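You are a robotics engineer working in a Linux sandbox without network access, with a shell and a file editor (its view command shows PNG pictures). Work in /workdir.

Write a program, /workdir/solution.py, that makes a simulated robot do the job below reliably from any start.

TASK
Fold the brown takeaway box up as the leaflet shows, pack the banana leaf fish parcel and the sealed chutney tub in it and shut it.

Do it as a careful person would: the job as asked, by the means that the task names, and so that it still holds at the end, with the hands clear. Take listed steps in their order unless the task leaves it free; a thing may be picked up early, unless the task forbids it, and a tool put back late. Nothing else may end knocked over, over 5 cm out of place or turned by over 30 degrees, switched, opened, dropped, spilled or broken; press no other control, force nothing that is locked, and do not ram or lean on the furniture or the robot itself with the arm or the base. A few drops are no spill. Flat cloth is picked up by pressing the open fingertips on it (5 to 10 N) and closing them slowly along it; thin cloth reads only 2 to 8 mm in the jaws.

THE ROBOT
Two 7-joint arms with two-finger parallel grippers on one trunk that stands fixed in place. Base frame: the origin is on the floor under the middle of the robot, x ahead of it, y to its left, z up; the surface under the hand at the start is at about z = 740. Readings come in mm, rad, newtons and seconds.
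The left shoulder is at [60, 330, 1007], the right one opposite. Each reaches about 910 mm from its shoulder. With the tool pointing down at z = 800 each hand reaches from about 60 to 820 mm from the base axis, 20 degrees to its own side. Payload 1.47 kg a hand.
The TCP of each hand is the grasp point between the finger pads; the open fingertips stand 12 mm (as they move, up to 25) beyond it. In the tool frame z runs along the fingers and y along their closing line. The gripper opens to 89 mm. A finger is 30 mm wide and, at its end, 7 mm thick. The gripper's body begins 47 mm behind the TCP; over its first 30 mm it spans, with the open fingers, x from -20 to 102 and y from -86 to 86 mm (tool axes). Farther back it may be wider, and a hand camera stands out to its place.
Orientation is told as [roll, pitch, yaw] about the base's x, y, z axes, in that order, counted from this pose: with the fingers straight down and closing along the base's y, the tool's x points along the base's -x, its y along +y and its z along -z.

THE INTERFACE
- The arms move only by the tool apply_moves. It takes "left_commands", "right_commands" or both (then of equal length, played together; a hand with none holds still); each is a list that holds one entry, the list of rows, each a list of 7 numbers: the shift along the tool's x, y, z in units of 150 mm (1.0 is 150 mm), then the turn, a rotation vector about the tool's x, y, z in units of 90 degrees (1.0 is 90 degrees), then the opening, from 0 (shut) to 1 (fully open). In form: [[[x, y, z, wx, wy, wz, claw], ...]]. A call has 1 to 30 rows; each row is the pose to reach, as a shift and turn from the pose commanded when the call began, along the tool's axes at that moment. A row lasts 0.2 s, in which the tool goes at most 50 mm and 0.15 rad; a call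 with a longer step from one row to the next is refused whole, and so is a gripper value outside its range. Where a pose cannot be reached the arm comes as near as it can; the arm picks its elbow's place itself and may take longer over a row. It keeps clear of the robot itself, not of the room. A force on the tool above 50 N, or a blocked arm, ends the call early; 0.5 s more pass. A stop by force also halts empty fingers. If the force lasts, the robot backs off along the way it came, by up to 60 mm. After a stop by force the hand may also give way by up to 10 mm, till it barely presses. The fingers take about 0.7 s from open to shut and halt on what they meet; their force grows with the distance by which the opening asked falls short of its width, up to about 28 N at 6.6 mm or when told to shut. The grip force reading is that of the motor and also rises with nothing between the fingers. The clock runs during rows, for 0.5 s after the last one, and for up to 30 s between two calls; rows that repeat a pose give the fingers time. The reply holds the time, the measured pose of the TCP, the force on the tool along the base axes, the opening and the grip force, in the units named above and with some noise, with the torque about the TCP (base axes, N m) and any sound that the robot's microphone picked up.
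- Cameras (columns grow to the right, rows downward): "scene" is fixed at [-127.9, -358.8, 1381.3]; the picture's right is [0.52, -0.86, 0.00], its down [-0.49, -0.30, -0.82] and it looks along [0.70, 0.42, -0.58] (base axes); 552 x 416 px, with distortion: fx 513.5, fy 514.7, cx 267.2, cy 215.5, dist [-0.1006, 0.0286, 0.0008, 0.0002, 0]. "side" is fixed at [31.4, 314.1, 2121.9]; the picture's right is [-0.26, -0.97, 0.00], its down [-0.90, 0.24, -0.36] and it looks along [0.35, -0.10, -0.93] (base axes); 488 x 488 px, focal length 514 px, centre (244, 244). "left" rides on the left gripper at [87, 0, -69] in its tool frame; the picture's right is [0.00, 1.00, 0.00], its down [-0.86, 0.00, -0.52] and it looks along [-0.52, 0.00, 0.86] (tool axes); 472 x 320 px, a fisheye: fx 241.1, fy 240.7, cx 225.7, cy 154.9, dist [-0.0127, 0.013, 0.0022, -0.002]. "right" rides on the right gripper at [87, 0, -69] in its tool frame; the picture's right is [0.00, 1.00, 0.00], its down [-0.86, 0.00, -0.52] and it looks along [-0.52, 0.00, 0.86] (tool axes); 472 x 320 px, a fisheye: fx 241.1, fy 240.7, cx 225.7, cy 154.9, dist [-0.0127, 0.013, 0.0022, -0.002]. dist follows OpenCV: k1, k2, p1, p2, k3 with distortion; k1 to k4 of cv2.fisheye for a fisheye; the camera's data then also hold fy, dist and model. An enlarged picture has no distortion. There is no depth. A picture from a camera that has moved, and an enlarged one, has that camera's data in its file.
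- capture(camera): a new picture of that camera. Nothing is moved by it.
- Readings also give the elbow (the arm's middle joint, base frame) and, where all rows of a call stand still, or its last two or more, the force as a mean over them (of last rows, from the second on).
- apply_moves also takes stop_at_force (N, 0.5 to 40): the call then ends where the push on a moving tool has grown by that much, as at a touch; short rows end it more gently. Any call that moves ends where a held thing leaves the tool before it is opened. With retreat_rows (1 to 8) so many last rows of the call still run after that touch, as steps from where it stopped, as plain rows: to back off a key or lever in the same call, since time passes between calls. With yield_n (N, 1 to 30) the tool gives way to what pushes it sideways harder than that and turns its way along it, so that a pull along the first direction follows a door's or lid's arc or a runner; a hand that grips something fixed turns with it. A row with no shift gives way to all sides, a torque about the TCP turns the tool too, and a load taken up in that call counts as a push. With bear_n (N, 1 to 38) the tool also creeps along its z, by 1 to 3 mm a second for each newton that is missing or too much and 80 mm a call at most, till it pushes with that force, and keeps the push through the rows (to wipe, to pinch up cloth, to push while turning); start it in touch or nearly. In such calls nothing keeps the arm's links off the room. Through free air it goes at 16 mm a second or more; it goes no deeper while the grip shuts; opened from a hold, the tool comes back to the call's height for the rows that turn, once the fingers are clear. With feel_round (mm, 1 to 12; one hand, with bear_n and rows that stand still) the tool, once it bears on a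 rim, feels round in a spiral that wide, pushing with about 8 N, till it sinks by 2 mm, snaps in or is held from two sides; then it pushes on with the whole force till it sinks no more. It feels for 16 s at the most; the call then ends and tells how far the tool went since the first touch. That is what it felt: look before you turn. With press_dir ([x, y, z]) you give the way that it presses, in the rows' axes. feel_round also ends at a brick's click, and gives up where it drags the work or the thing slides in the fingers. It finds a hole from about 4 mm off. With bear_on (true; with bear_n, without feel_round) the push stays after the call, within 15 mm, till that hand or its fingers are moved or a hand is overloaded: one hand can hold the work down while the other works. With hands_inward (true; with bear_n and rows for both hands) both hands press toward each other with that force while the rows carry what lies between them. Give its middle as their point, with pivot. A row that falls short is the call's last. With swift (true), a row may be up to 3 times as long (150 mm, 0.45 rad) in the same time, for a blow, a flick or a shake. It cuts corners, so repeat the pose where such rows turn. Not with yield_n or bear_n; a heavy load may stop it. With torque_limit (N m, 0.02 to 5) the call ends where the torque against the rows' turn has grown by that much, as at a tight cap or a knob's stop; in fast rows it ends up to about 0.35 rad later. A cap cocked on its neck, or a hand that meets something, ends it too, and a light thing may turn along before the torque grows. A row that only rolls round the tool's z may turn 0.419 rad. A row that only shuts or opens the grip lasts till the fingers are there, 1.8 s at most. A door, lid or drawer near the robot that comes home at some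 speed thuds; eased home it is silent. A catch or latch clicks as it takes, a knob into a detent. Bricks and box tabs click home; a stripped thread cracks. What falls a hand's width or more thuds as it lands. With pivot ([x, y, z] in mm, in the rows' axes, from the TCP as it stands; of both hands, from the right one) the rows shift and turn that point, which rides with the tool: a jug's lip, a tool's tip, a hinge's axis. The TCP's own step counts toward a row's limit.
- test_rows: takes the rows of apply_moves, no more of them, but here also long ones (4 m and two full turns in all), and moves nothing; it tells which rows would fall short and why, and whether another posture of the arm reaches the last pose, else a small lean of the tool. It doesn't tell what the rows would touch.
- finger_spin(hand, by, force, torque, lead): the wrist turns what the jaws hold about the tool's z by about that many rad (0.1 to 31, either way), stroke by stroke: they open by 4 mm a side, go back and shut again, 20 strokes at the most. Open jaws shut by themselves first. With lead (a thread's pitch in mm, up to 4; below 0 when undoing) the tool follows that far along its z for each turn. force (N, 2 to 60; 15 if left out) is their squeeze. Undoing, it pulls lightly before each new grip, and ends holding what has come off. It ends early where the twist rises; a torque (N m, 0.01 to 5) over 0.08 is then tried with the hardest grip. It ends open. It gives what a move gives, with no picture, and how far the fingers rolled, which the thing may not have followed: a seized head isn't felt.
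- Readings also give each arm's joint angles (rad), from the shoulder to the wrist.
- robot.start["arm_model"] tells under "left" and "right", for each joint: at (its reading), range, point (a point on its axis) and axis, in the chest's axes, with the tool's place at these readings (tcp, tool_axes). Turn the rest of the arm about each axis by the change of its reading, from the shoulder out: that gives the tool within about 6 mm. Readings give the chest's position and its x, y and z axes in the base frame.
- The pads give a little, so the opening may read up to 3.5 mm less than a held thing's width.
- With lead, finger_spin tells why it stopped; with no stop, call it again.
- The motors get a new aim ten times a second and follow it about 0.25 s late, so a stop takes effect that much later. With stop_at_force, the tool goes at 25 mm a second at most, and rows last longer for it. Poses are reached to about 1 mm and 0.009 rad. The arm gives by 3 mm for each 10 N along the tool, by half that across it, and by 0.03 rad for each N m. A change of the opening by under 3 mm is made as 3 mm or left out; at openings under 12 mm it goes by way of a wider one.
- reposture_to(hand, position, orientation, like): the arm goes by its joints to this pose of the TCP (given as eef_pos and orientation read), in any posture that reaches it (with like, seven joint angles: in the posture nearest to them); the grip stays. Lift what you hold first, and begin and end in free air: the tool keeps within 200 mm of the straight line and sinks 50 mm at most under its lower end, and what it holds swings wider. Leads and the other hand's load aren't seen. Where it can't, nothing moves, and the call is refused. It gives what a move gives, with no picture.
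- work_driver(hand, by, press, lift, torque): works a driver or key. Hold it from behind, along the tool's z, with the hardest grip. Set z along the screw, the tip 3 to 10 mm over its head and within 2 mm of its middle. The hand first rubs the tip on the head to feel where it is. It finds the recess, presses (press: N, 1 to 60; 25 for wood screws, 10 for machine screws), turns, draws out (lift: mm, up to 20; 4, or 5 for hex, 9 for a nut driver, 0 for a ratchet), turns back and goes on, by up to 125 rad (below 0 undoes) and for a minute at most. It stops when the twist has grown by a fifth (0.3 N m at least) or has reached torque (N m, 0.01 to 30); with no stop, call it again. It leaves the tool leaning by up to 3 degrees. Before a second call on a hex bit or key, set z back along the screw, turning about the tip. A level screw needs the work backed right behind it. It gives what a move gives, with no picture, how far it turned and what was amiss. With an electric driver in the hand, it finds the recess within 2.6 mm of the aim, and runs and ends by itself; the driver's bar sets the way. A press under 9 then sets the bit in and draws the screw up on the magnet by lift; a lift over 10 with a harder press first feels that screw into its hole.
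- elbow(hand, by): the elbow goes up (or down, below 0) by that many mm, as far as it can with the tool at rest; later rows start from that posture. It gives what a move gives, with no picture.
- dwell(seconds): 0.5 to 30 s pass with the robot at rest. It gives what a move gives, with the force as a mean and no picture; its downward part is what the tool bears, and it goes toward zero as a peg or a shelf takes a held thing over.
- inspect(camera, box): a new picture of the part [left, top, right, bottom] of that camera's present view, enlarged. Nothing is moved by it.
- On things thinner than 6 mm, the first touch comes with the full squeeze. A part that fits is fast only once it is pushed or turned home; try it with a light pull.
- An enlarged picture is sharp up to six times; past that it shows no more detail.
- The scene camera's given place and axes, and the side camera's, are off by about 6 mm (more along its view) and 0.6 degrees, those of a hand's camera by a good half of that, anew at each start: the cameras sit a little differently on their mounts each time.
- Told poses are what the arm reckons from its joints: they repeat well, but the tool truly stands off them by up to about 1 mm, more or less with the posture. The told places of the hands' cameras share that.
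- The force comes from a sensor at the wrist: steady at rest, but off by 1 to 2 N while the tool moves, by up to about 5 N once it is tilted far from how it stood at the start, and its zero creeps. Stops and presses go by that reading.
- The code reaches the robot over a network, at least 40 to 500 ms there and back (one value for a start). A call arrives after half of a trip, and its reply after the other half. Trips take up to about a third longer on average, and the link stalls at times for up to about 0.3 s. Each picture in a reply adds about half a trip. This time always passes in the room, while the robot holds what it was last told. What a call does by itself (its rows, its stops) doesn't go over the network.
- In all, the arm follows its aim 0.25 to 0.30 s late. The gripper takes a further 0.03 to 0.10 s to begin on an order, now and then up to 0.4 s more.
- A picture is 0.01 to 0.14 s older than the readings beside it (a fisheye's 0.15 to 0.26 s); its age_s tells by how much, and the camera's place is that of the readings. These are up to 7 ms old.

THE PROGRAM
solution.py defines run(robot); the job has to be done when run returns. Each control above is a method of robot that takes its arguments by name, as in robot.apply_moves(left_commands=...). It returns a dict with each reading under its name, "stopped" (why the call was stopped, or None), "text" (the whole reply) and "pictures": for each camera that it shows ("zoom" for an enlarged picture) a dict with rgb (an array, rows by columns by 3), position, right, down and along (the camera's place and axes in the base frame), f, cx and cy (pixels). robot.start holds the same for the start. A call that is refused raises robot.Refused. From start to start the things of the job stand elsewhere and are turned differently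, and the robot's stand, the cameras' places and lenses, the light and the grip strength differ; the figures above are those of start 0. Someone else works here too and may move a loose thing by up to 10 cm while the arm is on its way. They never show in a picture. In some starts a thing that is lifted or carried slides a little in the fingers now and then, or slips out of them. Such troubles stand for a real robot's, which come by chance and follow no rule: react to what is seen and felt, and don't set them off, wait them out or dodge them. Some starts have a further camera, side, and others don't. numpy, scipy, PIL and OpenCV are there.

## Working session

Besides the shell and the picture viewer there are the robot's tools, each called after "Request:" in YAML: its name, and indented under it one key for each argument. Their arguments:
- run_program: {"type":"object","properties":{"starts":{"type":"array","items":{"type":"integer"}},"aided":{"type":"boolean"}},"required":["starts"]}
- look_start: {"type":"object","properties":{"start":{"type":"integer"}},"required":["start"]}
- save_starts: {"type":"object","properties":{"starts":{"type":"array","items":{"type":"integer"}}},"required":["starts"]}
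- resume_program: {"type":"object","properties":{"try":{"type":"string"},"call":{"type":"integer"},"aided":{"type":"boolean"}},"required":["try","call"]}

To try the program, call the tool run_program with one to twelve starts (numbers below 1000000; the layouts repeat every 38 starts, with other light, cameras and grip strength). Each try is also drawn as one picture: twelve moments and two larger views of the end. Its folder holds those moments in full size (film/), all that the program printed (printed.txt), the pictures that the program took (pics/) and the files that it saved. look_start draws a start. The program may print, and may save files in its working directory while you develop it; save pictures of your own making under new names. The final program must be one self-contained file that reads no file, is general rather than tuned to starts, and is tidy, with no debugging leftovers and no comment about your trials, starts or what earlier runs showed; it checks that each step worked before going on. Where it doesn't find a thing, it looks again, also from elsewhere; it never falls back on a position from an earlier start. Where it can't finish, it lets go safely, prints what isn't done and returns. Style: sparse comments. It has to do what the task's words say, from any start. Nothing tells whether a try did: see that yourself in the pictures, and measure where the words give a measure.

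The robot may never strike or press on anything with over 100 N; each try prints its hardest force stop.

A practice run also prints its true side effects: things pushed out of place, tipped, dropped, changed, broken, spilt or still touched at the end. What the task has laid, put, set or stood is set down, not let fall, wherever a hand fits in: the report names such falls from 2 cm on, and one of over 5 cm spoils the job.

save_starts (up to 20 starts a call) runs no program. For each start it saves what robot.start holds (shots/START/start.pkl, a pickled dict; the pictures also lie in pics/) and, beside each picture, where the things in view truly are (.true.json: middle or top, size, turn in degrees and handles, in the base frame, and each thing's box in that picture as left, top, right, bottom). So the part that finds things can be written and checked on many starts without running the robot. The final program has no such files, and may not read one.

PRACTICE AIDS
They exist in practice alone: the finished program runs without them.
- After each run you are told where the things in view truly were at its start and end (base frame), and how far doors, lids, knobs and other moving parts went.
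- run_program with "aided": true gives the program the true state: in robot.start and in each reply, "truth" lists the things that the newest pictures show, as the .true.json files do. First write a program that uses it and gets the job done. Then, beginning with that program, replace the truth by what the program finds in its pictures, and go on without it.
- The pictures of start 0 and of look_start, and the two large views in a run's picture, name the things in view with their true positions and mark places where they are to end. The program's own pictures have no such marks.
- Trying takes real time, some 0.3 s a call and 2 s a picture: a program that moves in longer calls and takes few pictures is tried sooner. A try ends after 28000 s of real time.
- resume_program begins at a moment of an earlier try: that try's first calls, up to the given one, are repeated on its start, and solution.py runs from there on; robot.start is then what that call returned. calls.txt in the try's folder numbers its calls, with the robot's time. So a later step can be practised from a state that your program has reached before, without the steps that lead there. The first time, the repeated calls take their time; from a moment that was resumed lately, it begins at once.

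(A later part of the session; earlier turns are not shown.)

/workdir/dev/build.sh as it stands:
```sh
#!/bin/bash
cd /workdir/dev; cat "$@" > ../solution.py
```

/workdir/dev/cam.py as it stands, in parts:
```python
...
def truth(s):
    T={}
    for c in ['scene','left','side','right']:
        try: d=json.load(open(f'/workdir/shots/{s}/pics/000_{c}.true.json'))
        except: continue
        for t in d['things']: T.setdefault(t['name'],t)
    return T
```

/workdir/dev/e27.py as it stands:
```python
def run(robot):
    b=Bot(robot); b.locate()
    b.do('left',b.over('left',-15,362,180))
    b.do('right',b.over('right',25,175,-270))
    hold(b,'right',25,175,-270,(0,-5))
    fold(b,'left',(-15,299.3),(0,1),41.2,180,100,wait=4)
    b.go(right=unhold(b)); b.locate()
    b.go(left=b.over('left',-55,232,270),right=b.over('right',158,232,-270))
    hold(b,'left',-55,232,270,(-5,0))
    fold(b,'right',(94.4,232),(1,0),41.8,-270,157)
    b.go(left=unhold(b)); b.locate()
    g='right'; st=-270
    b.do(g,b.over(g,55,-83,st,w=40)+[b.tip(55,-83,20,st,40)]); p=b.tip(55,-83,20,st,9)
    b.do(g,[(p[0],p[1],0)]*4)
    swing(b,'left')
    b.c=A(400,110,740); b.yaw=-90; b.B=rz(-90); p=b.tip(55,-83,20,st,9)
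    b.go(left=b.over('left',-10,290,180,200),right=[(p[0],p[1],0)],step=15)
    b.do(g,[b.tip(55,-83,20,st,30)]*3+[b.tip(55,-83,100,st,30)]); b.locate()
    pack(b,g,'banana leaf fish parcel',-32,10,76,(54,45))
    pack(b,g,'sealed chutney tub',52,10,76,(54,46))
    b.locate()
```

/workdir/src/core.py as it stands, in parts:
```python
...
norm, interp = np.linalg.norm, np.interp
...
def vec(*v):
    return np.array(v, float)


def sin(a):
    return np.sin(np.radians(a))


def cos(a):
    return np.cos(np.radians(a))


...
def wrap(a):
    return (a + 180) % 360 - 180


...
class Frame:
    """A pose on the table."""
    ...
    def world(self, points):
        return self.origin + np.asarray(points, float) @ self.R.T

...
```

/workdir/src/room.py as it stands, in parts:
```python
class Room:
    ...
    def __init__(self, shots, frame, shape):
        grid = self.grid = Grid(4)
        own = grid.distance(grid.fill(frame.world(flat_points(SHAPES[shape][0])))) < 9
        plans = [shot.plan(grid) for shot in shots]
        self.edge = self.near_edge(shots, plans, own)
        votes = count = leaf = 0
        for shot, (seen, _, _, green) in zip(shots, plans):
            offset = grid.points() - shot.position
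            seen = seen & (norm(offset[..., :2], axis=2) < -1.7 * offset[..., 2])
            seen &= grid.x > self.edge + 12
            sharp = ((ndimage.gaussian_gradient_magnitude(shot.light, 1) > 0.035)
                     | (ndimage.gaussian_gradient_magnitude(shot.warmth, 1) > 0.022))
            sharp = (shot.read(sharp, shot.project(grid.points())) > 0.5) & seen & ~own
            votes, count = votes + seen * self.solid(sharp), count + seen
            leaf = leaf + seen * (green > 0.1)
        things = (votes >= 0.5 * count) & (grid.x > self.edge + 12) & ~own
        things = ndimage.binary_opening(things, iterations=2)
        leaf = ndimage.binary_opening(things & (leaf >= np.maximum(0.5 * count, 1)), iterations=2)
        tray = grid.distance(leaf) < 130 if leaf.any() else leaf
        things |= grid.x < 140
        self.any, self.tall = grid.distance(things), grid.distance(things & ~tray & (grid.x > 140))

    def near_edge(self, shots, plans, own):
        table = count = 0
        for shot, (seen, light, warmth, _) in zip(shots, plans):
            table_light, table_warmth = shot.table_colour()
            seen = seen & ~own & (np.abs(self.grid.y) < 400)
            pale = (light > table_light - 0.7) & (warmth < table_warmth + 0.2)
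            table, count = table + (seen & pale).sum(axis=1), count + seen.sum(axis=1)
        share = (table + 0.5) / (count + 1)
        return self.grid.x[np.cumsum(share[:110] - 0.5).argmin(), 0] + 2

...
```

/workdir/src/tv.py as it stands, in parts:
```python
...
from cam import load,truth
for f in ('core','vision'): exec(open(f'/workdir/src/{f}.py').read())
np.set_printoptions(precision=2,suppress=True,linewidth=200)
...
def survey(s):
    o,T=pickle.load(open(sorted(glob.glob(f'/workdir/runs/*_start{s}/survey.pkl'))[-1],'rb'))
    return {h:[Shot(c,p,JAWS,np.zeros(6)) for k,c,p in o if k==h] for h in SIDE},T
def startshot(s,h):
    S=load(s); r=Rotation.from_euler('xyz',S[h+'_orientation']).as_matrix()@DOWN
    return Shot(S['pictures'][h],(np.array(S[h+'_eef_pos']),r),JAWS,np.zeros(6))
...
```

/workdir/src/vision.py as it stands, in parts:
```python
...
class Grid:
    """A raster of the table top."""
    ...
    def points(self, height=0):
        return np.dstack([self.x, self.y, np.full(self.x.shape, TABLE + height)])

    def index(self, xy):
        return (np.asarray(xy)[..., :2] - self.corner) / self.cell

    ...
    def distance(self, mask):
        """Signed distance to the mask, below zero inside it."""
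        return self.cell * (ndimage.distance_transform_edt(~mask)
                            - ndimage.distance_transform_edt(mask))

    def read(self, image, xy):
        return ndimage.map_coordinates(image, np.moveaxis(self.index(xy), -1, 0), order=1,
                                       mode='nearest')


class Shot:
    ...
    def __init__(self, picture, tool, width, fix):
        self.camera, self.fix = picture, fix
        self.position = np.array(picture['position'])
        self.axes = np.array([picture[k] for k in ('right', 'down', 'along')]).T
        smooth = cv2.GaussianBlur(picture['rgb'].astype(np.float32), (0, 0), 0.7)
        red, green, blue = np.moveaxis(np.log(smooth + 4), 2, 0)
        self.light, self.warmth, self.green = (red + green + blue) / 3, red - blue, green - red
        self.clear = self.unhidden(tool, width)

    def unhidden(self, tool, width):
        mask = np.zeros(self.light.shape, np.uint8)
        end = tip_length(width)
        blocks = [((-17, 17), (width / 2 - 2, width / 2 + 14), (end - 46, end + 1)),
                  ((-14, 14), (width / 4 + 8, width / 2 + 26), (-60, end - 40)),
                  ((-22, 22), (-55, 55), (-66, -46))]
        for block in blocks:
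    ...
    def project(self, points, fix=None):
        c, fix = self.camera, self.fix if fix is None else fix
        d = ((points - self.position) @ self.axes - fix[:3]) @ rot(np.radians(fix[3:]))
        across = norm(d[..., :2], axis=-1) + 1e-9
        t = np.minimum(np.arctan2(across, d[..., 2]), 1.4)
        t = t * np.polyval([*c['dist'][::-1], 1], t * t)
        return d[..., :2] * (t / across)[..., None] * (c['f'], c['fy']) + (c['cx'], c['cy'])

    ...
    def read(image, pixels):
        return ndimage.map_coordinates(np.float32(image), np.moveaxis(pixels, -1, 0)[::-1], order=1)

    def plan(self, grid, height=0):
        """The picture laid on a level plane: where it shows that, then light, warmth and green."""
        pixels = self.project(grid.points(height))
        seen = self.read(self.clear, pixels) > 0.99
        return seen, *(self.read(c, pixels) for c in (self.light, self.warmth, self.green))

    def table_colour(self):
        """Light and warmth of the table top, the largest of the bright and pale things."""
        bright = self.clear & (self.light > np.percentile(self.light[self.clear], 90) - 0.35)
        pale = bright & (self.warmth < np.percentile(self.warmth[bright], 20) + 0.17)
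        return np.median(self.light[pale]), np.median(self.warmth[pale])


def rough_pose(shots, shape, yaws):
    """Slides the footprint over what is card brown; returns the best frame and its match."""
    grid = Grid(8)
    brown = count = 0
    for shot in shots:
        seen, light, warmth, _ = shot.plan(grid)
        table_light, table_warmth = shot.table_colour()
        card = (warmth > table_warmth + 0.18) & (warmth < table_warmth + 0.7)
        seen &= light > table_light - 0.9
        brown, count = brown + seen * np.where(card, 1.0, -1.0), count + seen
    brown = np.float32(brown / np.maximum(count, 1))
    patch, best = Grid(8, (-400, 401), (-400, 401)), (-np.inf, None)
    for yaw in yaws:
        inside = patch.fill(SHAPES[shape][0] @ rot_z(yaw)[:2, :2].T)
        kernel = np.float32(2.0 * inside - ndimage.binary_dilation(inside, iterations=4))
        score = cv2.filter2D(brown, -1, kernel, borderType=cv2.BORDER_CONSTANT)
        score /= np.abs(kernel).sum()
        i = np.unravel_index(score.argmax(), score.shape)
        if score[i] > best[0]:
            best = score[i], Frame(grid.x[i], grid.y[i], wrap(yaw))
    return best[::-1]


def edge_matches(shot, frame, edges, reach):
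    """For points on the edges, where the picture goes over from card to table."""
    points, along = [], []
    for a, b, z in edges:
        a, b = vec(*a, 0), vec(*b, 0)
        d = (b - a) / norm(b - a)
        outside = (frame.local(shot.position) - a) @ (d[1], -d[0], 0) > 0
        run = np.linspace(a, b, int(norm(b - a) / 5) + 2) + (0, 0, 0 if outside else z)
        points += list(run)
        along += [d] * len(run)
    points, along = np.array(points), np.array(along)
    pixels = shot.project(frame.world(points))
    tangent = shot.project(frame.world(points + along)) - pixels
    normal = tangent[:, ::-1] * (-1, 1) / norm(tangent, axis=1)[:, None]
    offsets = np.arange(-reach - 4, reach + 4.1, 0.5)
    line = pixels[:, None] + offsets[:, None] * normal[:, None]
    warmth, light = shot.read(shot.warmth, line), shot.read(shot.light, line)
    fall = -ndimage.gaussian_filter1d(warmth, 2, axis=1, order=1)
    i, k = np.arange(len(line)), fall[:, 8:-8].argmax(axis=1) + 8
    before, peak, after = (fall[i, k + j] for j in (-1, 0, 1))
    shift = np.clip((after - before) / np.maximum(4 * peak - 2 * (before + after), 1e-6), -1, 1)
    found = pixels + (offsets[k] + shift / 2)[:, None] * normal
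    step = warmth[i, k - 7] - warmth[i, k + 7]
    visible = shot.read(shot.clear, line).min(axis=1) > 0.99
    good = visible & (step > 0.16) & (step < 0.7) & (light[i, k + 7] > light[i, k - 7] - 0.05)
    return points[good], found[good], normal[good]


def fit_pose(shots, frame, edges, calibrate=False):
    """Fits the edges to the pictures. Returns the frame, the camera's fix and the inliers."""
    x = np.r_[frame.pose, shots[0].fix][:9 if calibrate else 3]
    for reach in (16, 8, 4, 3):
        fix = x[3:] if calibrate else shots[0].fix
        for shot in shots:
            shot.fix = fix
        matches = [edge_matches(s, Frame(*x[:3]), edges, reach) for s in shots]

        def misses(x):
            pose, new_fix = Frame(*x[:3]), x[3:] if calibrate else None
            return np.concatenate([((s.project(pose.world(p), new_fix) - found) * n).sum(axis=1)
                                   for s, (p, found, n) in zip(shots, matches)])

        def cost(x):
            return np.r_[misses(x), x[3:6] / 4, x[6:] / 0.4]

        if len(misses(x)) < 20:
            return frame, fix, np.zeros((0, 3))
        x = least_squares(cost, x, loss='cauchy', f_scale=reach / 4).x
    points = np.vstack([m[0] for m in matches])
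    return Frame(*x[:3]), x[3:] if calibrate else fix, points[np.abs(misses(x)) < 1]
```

```bash
cd /workdir/src; cat > /tmp/t.py <<'E'
exec(open('/workdir/src/tv.py').read())
ims=[]
def crop(x,T):
    t=T.get('sealed chutney tub')
    if not t: return
    c=t['centre']; G=Grid(1,(c[0]-75,c[0]+75),(c[1]-75,c[1]+75)); u=x.project(G.points(36))
    if x.read(x.clear,u)[75,75]<1: return
    ims.append(np.uint8(np.dstack([x.read(x.camera['rgb'][...,k],u) for k in range(3)]))[::-1,::-1,::-1])
for s in (0,13,15):
    sh,T=survey(s)
    for x in sh['left']+sh['right']: crop(x,T)
for s in range(38): crop(startshot(s,'right'),truth(s))
ims+=[ims[0]*0]*10
cv2.imwrite('/workdir/pics/w.png',np.vstack([np.hstack(ims[i:i+10]) for i in range(0,len(ims)-10,10)]))
E
python3 /tmp/t.py
```

```text
(no output)
```

View /workdir/pics/w.png

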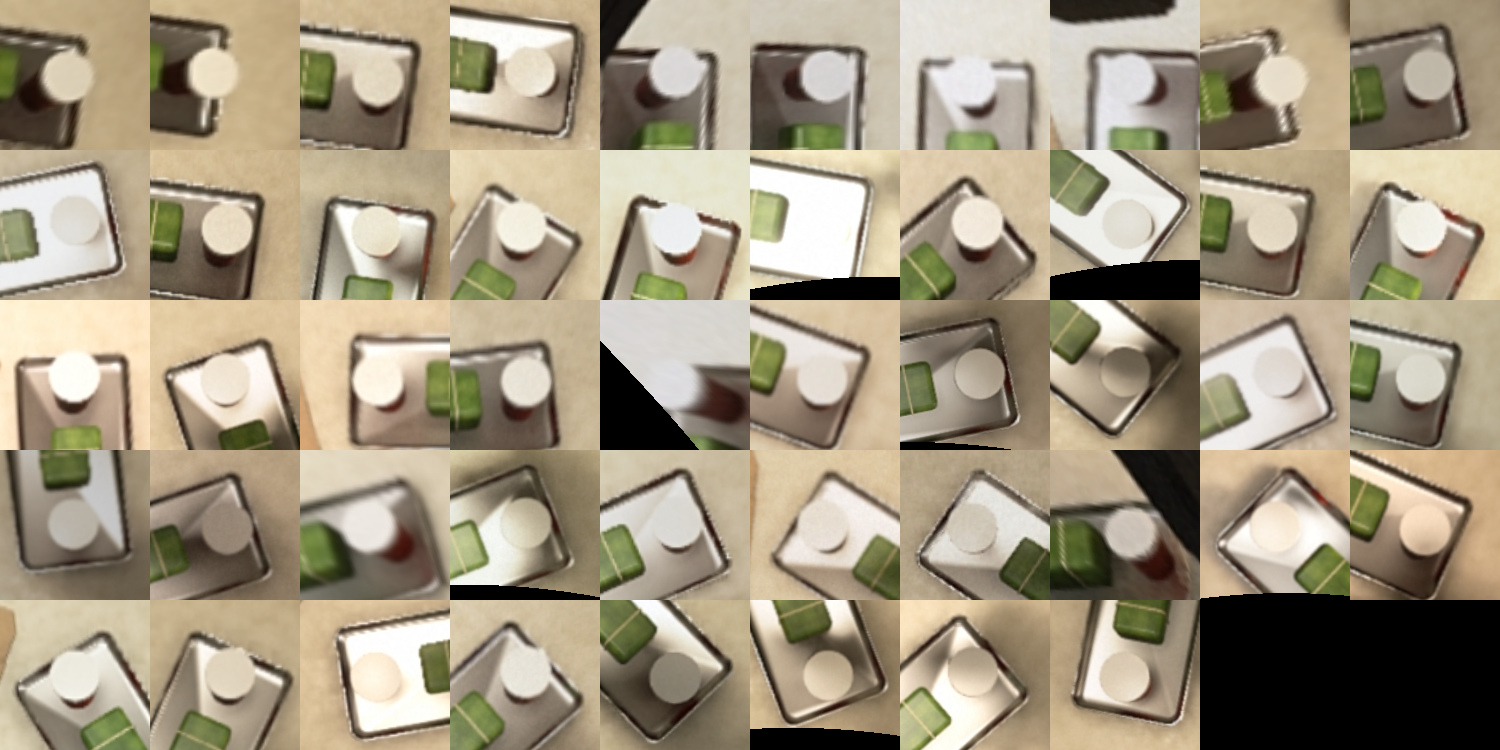

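```bash
cd /workdir/src; python3 - <<'E'
s=open('vision.py').read()
s=s.replace("light[i, k + 7] > light[i, k - 7] - 0.05","light[i, k + 7] > light[i, k - 7] - 0.4")
a=s.index("def fit_pose")
s=s[:a]+'''def fit_pose(shots, frame, edges, calibrate=False):
    """Fits the edges to the pictures, and with calibrate the camera's fix too.

    Returns the frame and the number of edge points that pin its weakest direction.
    """
    x = np.r_[frame.pose, shots[0].fix][:9 if calibrate else 3]
    for reach in (16, 8, 4, 3):
        matches = [edge_matches(s, Frame(*x[:3]), edges, reach) for s in shots]
        ways = np.vstack([m[3] for m in matches])
        if len(ways) < 20:
            return frame, 0

        def misses(x):
            pose, fix = Frame(*x[:3]), x[3:] if calibrate else None
            return np.concatenate([((s.project(pose.world(p), fix) - found) * n).sum(axis=1)
                                   for s, (p, found, n, _) in zip(shots, matches)])

        x = least_squares(lambda x: np.r_[misses(x), x[3:6] / 4, x[6:] / 0.4], x,
                          loss='cauchy', f_scale=reach / 4).x
        if calibrate:
            for shot in shots:
                shot.fix = x[3:]
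    ways = ways[np.abs(misses(x)) < 1.2]
    return Frame(*x[:3]), np.linalg.eigvalsh(ways.T @ ways)[0]


def find_parcel(shot, grid):
    """The middle of the green block and the bearing of its width, or None."""
    seen, light, _, green = shot.plan(grid, 28)
    leaf = seen & (green > np.median(shot.green[shot.clear]) + 0.24) & (light > 3)
    leaf = grid.distance(grid.distance(ndimage.binary_opening(leaf)) < 7) < -7
    labels, count = ndimage.label(ndimage.binary_opening(leaf, iterations=3))
    if not count:
        return None
    leaf = labels == np.bincount(labels[labels > 0]).argmax()
    centre, size, angle = cv2.minAreaRect(np.float32(np.c_[grid.x[leaf], grid.y[leaf]]))
    if not (75 < max(size) < 140 and 22 < min(size) < 80):
        return None
    angle += 90 * (size[0] > size[1])
    # Seen aslant, the sides and their mirror image widen the block toward the camera.
    centre = vec(*centre)
    for way, extra in ((angle, min(size) - 52), (angle + 90, max(size) - 100)):
        way = vec(cos(way), sin(way))
        centre += way * np.clip((centre - shot.position[:2]) @ way / 50, -1, 1) * max(extra, 0) / 2
    return centre, angle


def find_tub(shot, grid):
    """The middle of the tub's pale round lid, or None."""
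    seen, light, warmth, _ = shot.plan(grid, 35)
    table_light, table_warmth = shot.table_colour()
    gx, gy = (ndimage.gaussian_filter(light, 1, order=o) / grid.cell for o in ((1, 0), (0, 1)))
    power = gx ** 2 + gy ** 2 + 0.008 ** 2
    patch = Grid(grid.cell, (-32, 33), (-32, 33))
    radius = np.hypot(patch.x, patch.y) + 1e-6
    nx, ny = patch.x / radius, patch.y / radius
    ring, disc = np.exp(-((radius - 25.5) / 2) ** 2), radius < 19

    def mean(image, weight, factor=1):
        return cv2.filter2D(np.float32(image), -1, np.float32(weight * factor / weight.sum()))

    score = (mean(seen * gx * gx / power, ring, nx * nx - ny * ny / 2)
             + mean(seen * gy * gy / power, ring, ny * ny - nx * nx / 2)
             + mean(seen * gx * gy / power, ring, 3 * nx * ny))
    plain = (seen & (power < 0.016 ** 2) & (warmth < table_warmth + 0.12)
             & (light > table_light - 0.7))
    score *= mean(plain, disc) ** 2
    i = np.unravel_index(score.argmax(), score.shape)
    return (vec(grid.x[i], grid.y[i]), None) if score[i] > 0.4 else None


'''
s=s.replace("return points[good], found[good], normal[good]","return points[good], found[good], normal[good], along[good, :2]")
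open('vision.py','w').write(s)
E
cat > /tmp/t.py <<'E'
src=open('/workdir/src/tv.py').read().replace("exec(open(f'/workdir/src/{f}.py').read())","exec(open(f'/workdir/src/{f}.py').read().replace('(vec(grid.x[i], grid.y[i]), None) if score[i] > 0.4 else None','(vec(grid.x[i], grid.y[i]), score[i], np.where(np.hypot(grid.x-grid.x[i],grid.y-grid.y[i])>15,score,0).max())'))")
exec(src); np.set_printoptions(precision=1)
G=Grid(2,(200,800),(-560,400))
def test(tag,x,T):
    t=T.get('sealed chutney tub'); p=T.get('banana leaf fish parcel')
    if not t or not p: return
    a=find_parcel(x,G); b=find_tub(x,G); d=np.array(t['centre'])-x.position
    print(tag,'P',a and (a[0]-p['centre'][:2],round(float(wrap(2*(a[1]-p['yaw']))/2),1)),'T',b[0]-t['centre'][:2],'%.2f %.2f'%b[1:],'obl %d'%np.degrees(np.arctan2(norm(d[:2]),-d[2])),'vis',x.read(x.clear,x.project(np.array([t['centre']])))[0])
for s in (0,13,15):
    sh,T=survey(s)
    for x in sh['right']: test(s,x,T)
for s in range(38): test(s,startshot(s,'right'),truth(s))
E
python3 /tmp/t.py
```

```text
0 P None T [-4. -3.] 0.65 0.36 obl 30 vis 1.0
0 P None T [ 4. -5.] 0.68 0.39 obl 23 vis 1.0
13 P None T [-320. -240.] 0.73 0.44 obl 34 vis 1.0
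13 P None T [-4. -2.] 0.65 0.37 obl 36 vis 1.0
15 P None T [ 1. -4.] 0.95 0.79 obl 28 vis 1.0
15 P None T [5. 0.] 0.56 0.37 obl 12 vis 1.0
0 P (array([-9.8, -2.8]), 1.1) T [-4. -3.] 0.85 0.40 obl 36 vis 1.0
1 P None T [-6. -1.] 0.57 0.44 obl 19 vis 1.0
2 P None T [-2.  4.] 0.75 0.40 obl 31 vis 1.0
3 P None T [-3.  0.] 0.64 0.35 obl 32 vis 1.0
4 P None T [15. 96.] 0.42 0.38 obl 11 vis 1.0
5 P None T [ 3. -2.] 0.88 0.36 obl 36 vis 1.0
6 P None T [ 0. -4.] 0.60 0.39 obl 13 vis 1.0
7 P (array([-5.2,  1.2]), 1.3) T [-3.  2.] 0.67 0.36 obl 27 vis 1.0
8 P None T [-1.  3.] 0.73 0.46 obl 25 vis 1.0
9 P None T [-1.  0.] 0.74 0.43 obl 34 vis 1.0
10 P None T [-7. -1.] 0.57 0.39 obl 19 vis 1.0
11 P None T [-4. -4.] 0.64 0.36 obl 31 vis 1.0
12 P None T [-5. -2.] 0.88 0.40 obl 40 vis 1.0
13 P None T [ 144. -444.] 0.27 0.22 obl 63 vis 1.0
14 P None T [-4.  2.] 0.65 0.52 obl 26 vis 1.0
15 P None T [ 1. -6.] 0.84 0.39 obl 13 vis 1.0
16 P None T [61. 73.] 0.45 0.38 obl 11 vis 1.0
17 P None T [ 5. -3.] 0.52 0.40 obl 19 vis 1.0
18 P (array([-7.9,  0.6]), 0.5) T [-4.  3.] 0.73 0.39 obl 29 vis 1.0
19 P None T [0. 2.] 0.78 0.36 obl 17 vis 1.0
20 P None T [-2. -1.] 0.74 0.37 obl 18 vis 1.0
21 P (array([-3.6, -0.3]), 0.3) T [-1.  7.] 0.86 0.33 obl 47 vis 1.0
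22 P None T [ 1. -1.] 0.63 0.52 obl 11 vis 1.0
23 P None T [ 4. -2.] 0.56 0.44 obl 23 vis 1.0
24 P None T [0. 1.] 0.49 0.36 obl 22 vis 1.0
25 P None T [-4.  1.] 0.56 0.48 obl 15 vis 1.0
26 P None T [ 258. -389.] 0.33 0.31 obl 37 vis 0.0
27 P (array([ -8.9, -13.7]), -0.2) T [-10. 161.] 0.33 0.32 obl 54 vis 1.0
28 P None T [-3.  0.] 0.41 0.39 obl 6 vis 1.0
29 P None T [-4. -2.] 0.60 0.47 obl 25 vis 1.0
30 P None T [ 1. -2.] 0.52 0.38 obl 28 vis 1.0
31 P None T [ 1. -6.] 0.61 0.38 obl 24 vis 1.0
32 P None T [-3. -3.] 0.57 0.36 obl 9 vis 1.0
33 P None T [ 4. -1.] 0.74 0.40 obl 26 vis 1.0
34 P None T [-3.  0.] 0.82 0.38 obl 15 vis 1.0
35 P None T [-3. -4.] 0.77 0.43 obl 6 vis 1.0
36 P None T [-69.  86.] 0.41 0.36 obl 13 vis 1.0
37 P (array([-2.1, -1.3]), 1.5) T [-3.  1.] 0.76 0.42 obl 21 vis 1.0
```

```bash
cd /workdir/src; cat > /tmp/t2.py <<'E'
exec(open('/workdir/src/tv.py').read()); ims=[]
L=[(survey(s)[0]['right'][0],survey(s)[1]) for s in (13,15)]+[(startshot(s,'right'),truth(s)) for s in (1,14,16,17,22,24,25,30)]
for x,T in L:
    c=T['small steel tray']['centre']; G=Grid(2,(c[0]-150,c[0]+150),(c[1]-150,c[1]+150)); seen,l,w,g=x.plan(G,30)
    u=x.project(G.points(30)); rgb=np.uint8(np.dstack([x.read(x.camera['rgb'][...,k],u) for k in (2,1,0)]))
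    gx, gy = (ndimage.gaussian_filter(l, 1, order=o) / 2 for o in ((1, 0), (0, 1)))
    f=lambda a: cv2.cvtColor(np.uint8(np.clip(a,0,255)),cv2.COLOR_GRAY2BGR)
    m=np.median(x.green[x.clear]); print(round(m,2),round(np.percentile(g,97),2),end='; ')
    ims.append(np.vstack([rgb,f((g-m)*500),f(np.hypot(gx,gy)*8000),f((w-x.table_colour()[1])*400+128)]))
cv2.imwrite('/workdir/pics/w.png',np.hstack(ims))
E
python3 /tmp/t2.py
```

```text
-0.09 0.12; -0.12 0.12; -0.09 0.08; -0.12 0.06; -0.12 0.03; -0.13 0.0; -0.08 0.03; -0.13 0.04; -0.12 0.08; -0.06 0.14; 
```

View /workdir/pics/w.png

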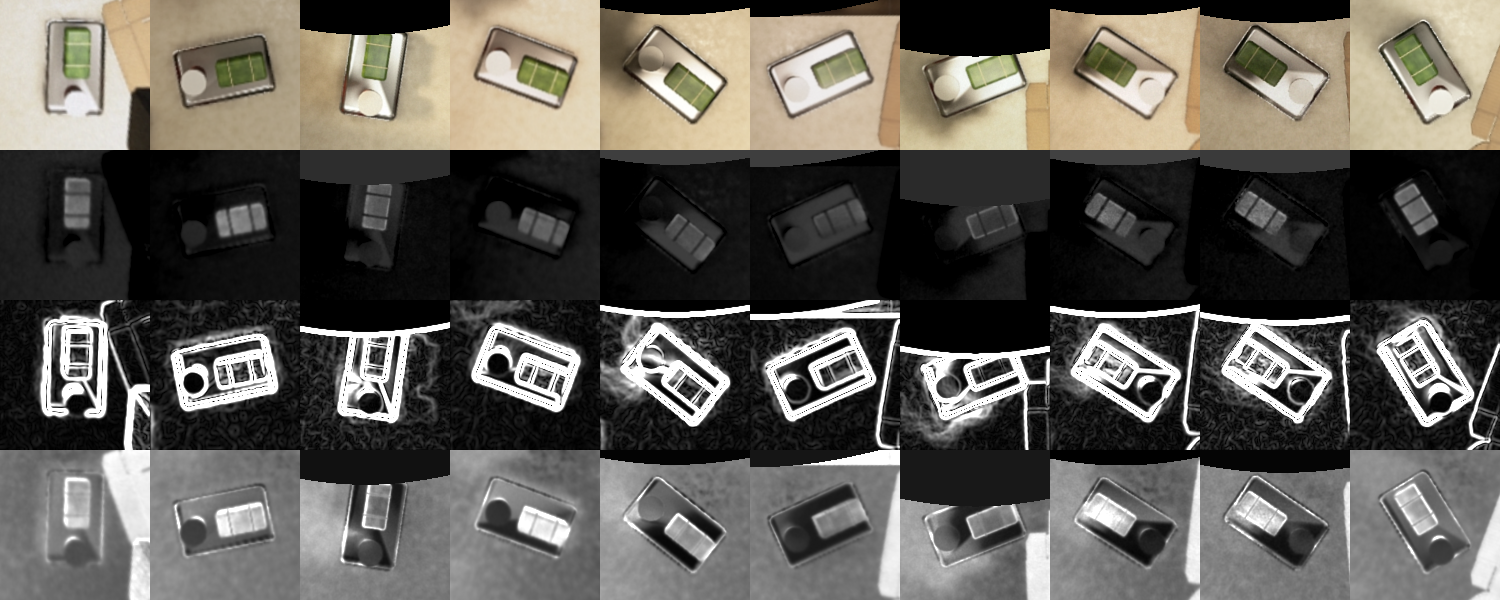

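```bash
cd /workdir/src; python3 - <<'E'
s=open('vision.py').read()
s=s.replace('''        self.light, self.warmth, self.green = (red + green + blue) / 3, red - blue, green - red
        self.clear = self.unhidden(tool, width)
''','''        self.clear = self.unhidden(tool, width)
        light, warmth = (red + green + blue) / 3, red - blue
        # Colours are logarithms, counted from the table top: the most of what is bright and pale.
        table = self.clear & (light > np.percentile(light[self.clear], 90) - 0.35)
        table &= warmth < np.percentile(warmth[table], 20) + 0.17
        self.light, self.warmth, self.green = (
            c - np.median(c[table]) for c in (light, warmth, green - red))
''')
a=s.index("    def table_colour"); b=s.index("def rough_pose")
s=s[:a].rstrip()+"\n\n\n"+s[b:]
s=s.replace('''        table_light, table_warmth = shot.table_colour()
        card = (warmth > table_warmth + 0.18) & (warmth < table_warmth + 0.7)
        seen &= light > table_light - 0.9
''','''        card = (warmth > 0.18) & (warmth < 0.7)
        seen &= light > -0.9
''')
s=s.replace('''def find_parcel(shot, grid):''','''def leaf_green(light, warmth, green):
    return (2 * green + warmth > 0.2) & (green > 0.04) & (light > -1.8)


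def find_parcel(shot, grid):''')
s=s.replace('''    seen, light, _, green = shot.plan(grid, 28)
    leaf = seen & (green > np.median(shot.green[shot.clear]) + 0.24) & (light > 3)
    leaf = grid.distance(grid.distance(ndimage.binary_opening(leaf)) < 7) < -7
''','''    seen, *colours = shot.plan(grid, 28)
    leaf = ndimage.binary_opening(seen & leaf_green(*colours))
    leaf = grid.distance(grid.distance(leaf) < 7) < -7
''')
s=s.replace('''    table_light, table_warmth = shot.table_colour()
    gx, gy''','''    gx, gy''')
s=s.replace("radius < 19","radius < 17")
s=s.replace('''    plain = (seen & (power < 0.016 ** 2) & (warmth < table_warmth + 0.12)
             & (light > table_light - 0.7))
''','''    plain = seen & (power < 0.018 ** 2) & (warmth < 0.22) & (light > -1.1)
''')
open('vision.py','w').write(s)
s=open('room.py').read()
s=s.replace("for shot, (seen, _, _, green) in zip(shots, plans):","for shot, (seen, *colours) in zip(shots, plans):").replace("seen * (green > 0.1)","seen * leaf_green(*colours)")
s=s.replace('''        for shot, (seen, light, warmth, _) in zip(shots, plans):
            table_light, table_warmth = shot.table_colour()
''','''        for seen, light, warmth, _ in plans:
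''').replace("(light > table_light - 0.7) & (warmth < table_warmth + 0.2)","(light > -0.7) & (warmth < 0.2)").replace("near_edge(shots, plans, own)","near_edge(plans, own)").replace("near_edge(self, shots, plans, own)","near_edge(self, plans, own)")
open('room.py','w').write(s)
E
sed -i 's/G=Grid(2,(200,800),(-560,400))/G=Grid(2,(300,800),(-560,400))/' /tmp/t.py; python3 /tmp/t.py | sed 's/array//; s/vis 1.0//' | paste - - | column -t -s$'\t'
```

```text
bash: column: command not found
Traceback (most recent call last):
  File "/tmp/t.py", line 10, in <module>
    sh,T=survey(s)
         ~~~~~~^^^
  File "<string>", line 14, in survey
  File "<string>", line 72, in __init__
  File "<string>", line 81, in unhidden
AttributeError: 'Shot' object has no attribute 'light'
```

```bash
cd /workdir; ls; ls src dev; cat src/build.sh; cat src/core.py
```

```text
dev
geo.py
mont.py
pics
runs
shots
solution.py
src
start0
dev:
build.sh
cam.py
e1.py
e10.py
e11.py
e12.py
e13.py
e14.py
e15.py
e16.py
e17.py
e18.py
e19.py
e2.py
e20.py
e21.py
e22.py
e23.py
e24.py
e25.py
e26.py
e27.py
e28.py
e3.py
e4.py
e5.py
e6.py
e7.py
e8.py
e9.py
fitk.py
lib0.py
lib1.py
ops0.py
ops1.py
ops2.py
ops3.py
ops4.py
ops5.py

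src:
build.sh
core.py
local.pkl
maps.pkl
plan.py
room.py
tv.py
vision.py
x_survey.py
#!/bin/bash
cd /workdir/src; cat "$@" > ../solution.py
"""Folds the takeaway box, packs the parcel and the tub, and shuts it.

Box frame: origin under the middle of the base, X to the right, Y toward the lid.
Lengths are in mm, angles in degrees. A hand's heading is 0 with its camera toward -Y.
"""
import cv2
import numpy as np
from scipy import ndimage
from scipy.optimize import least_squares
from scipy.spatial.transform import Rotation

norm, interp = np.linalg.norm, np.interp

TABLE = 740.0
DOWN = np.diag([-1.0, 1.0, -1.0])
SIDE = {'left': 1, 'right': -1}
OTHER = {'left': 'right', 'right': 'left'}
JAWS = 88.8
JOINT_GIVE = np.array([0.61, 1.07, 1.46, 1.09, 3.57, 2.0, 0.0]) * 1e-6
TOOL_GIVE = np.diag([0.25, 0.25, 0.296])


class Failed(Exception):
    pass


def vec(*v):
    return np.array(v, float)


def sin(a):
    return np.sin(np.radians(a))


def cos(a):
    return np.cos(np.radians(a))


def bearing(v):
    return np.degrees(np.arctan2(v[..., 1], v[..., 0]))


def wrap(a):
    return (a + 180) % 360 - 180


def rot(v):
    return Rotation.from_rotvec(v).as_matrix()


def rot_x(a):
    return rot([np.radians(a), 0, 0])


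def rot_z(a):
    return rot([0, 0, np.radians(a)])


def rotvec(R):
    return Rotation.from_matrix(R).as_rotvec()


def shoulder(hand):
    return vec(60, 330 * SIDE[hand])


def tip_length(width):
    """How far the fingertips stand beyond the TCP at this opening."""
    return np.sqrt(55 ** 2 - (35.465 - (JAWS - width) / 2) ** 2) - 30.04


def wrist_angle(hand, xy, yaw):
    """Roll of a downward tool from where its camera faces the shoulder; it can't pass 0."""
    return (yaw - bearing(xy - shoulder(hand))) % 360


class Frame:
    """A pose on the table."""

    def __init__(self, x, y, yaw):
        self.pose = vec(x, y, yaw)
        self.origin, self.yaw, self.R = vec(x, y, TABLE), yaw, rot_z(yaw)

    def world(self, points):
        return self.origin + np.asarray(points, float) @ self.R.T

    def local(self, points):
        return (points - self.origin) @ self.R

    def tip(self, x, y, z, heading, width=0, tilt=0):
        """The waypoint that puts the middle of the fingertips at this point."""
        R = self.R @ rot_x(tilt) @ rot_z(90 + heading) @ DOWN
        return self.world((x, y, z)) - R[:, 2] * tip_length(width), R, width


class Arm:
    def __init__(self, model, chest):
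        self.q0 = np.array(model['at'])
        self.points = np.array(model['point']) + chest
        self.axes = np.array(model['axis']) / norm(model['axis'], axis=1)[:, None]
        self.p = np.array(model['tcp']) + chest
        self.R = Rotation.from_matrix(np.array(model['tool_axes']).T).as_matrix()

    def forward(self, q):
        R, t, points, axes = np.eye(3), np.zeros(3), [], []
        for point, axis, angle in zip(self.points, self.axes, q - self.q0):
            points.append(R @ point + t)
            axes.append(R @ axis)
            Q = rot(axes[-1] * angle)
            R, t = Q @ R, Q @ (t - points[-1]) + points[-1]
        p = R @ self.p + t
        return p, R @ self.R, np.hstack([np.cross(axes, p - points), axes]).T

    def inverse(self, p, R, q):
        """Joint angles with the upper arm untwisted, so that the elbow stands straight up."""
        free = [0, 1, 3, 4, 5, 6]
        for _ in range(80):
            p1, R1, J = self.forward(q)
            error = np.r_[(p - p1) / 300, rotvec(R @ R1.T)]
            J = J[:, free] / vec(300, 300, 300, 1, 1, 1)[:, None]
            step = np.linalg.solve(J.T @ J + 1e-3 * np.eye(6), J.T @ error)
            q[free] += step / max(1, np.abs(step).max() / 0.3)
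        q[6] = np.radians(wrap(np.degrees(q[6])))
        return q


class Rig:
    """Plays waypoints (position, rotation, opening) and keeps the latest readings."""

    def __init__(self, robot):
        self.robot, self.last, self.aim = robot, robot.start, {}
        chest = np.array(robot.start['chest position'])
        self.arms = {h: Arm(robot.start['arm_model'][h], chest) for h in SIDE}
        for hand in SIDE:
            self.aim[hand] = (*self.pose(hand), min(JAWS, self.width(hand)))

    def pose(self, hand):
        R = Rotation.from_euler('xyz', self.last[hand + '_orientation']).as_matrix()
        return np.array(self.last[hand + '_eef_pos']), R @ DOWN

    def force(self, hand):
        return np.array(self.last[hand + '_ft_force'])

    def width(self, hand):
        return self.last[hand + '_width']

    def fingertip(self, hand):
        p, R = self.pose(hand)
        return p + R[:, 2] * tip_length(self.width(hand))

    def give(self, hand):
        """Deflection of the fingertip per newton on it."""
        _, R, J = self.arms[hand].forward(np.array(self.last[hand + '_joint angles']))
        J = J[:3] + np.cross(J[3:].T, R[:, 2] * tip_length(0)).T
        return (J * JOINT_GIVE) @ J.T + R @ TOOL_GIVE @ R.T

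    def sync(self, hand):
        p, R = self.pose(hand)
        if norm(self.force(hand)) > 4:
            p = p - self.give(hand) @ self.force(hand)
        self.aim[hand] = (p, R, self.aim[hand][2])

    def wait(self, seconds):
        self.last = self.robot.dwell(seconds=seconds)

    def rows(self, hand, waypoints, step, turn):
        p, R, _ = self.aim[hand]
        rows = []
        for q, Q, width in waypoints:
            w = rotvec(R.T @ Q)
            n = max(1, int(np.ceil(max(norm(q - p) / step, norm(w) / turn) - 1e-9)))
            rows += [(p + (q - p) * k / n, R @ rot(w * k / n), width) for k in range(1, n + 1)]
            p, R = q, Q
        return rows

    def play(self, paths, step=40, turn=0.14, **options):
        """Moves the hands together; returns why the robot stopped, if it did."""
        rows = {h: self.rows(h, path, step, turn) for h, path in paths.items()}
        n = max(map(len, rows.values()))
        rows = {h: r + r[-1:] * (n - len(r)) for h, r in rows.items()}
        for i in range(0, n, 30):
            commands = {}
            for hand, r in rows.items():
                p, R, _ = self.aim[hand]
                commands[hand + '_commands'] = [[
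                    np.r_[R.T @ (q - p) / 150, rotvec(R.T @ Q) / (np.pi / 2), w / JAWS].tolist()
                    for q, Q, w in r[i:i + 30]]]
                self.aim[hand] = r[i:i + 30][-1]
            self.last = self.robot.apply_moves(**commands, **options)
            short = 'out of reach' in self.last['text']
            for hand in SIDE:
                astray = norm(self.aim[hand][0] - self.pose(hand)[0]) > 2.5
                if self.last['stopped'] or (short and hand in rows) or (
                        astray and norm(self.force(hand)) < 2):
                    self.sync(hand)
            if short:
                raise Failed('an arm could not follow its path')
            if self.last['stopped']:
                return self.last['stopped']
        return None

    def move(self, hand, waypoints, **options):
        return self.play({hand: waypoints}, **options)

    def raised(self, hand, by, width=None):
        p, R, now = self.aim[hand]
        return p + vec(0, 0, by), R, now if width is None else width

    def route(self, hand, goal, clear=0):
        """Waypoints up, across and down to the goal, rolling the way the wrist allows."""
        p, R, width = self.aim[hand]
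        q, Q, end_width = goal
        z = max(p[2], q[2], TABLE + clear + tip_length(0))
        a, b = (wrist_angle(hand, s[:2], bearing((S @ DOWN)[:, 0])) for s, S in ((p, R), (q, Q)))
        path = [(vec(*p[:2], z), R, width)]
        n = int(abs(b - a) // 60) + 1
        for k in np.arange(1, n) / n:
            xy = (p + (q - p) * k)[:2]
            yaw = a + (b - a) * k + bearing(xy - shoulder(hand))
            path.append((vec(*xy, z), rot_z(yaw) @ DOWN, end_width))
        return path + [(vec(*q[:2], z), Q, end_width), goal]

    def travel(self, clear=0, **goals):
        if self.play({h: self.route(h, goal, clear) + [goal] for h, goal in goals.items()}):
            raise Failed('a hand met something on its way')
        for hand in goals:
            self.sync(hand)

    def posture(self, hand, goal):
        p, R, _ = goal
        swing = -SIDE[hand] * np.radians(bearing(p[:2] - shoulder(hand)))
        like = self.arms[hand].inverse(p, R, vec(swing, 0.2, 0, 2, 0, 0.8, 0))
        self.last = self.robot.reposture_to(
            hand=hand, position=p.tolist(), like=like.tolist(),
            orientation=Rotation.from_matrix(R @ DOWN).as_euler('xyz').tolist())
        self.sync(hand)
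```

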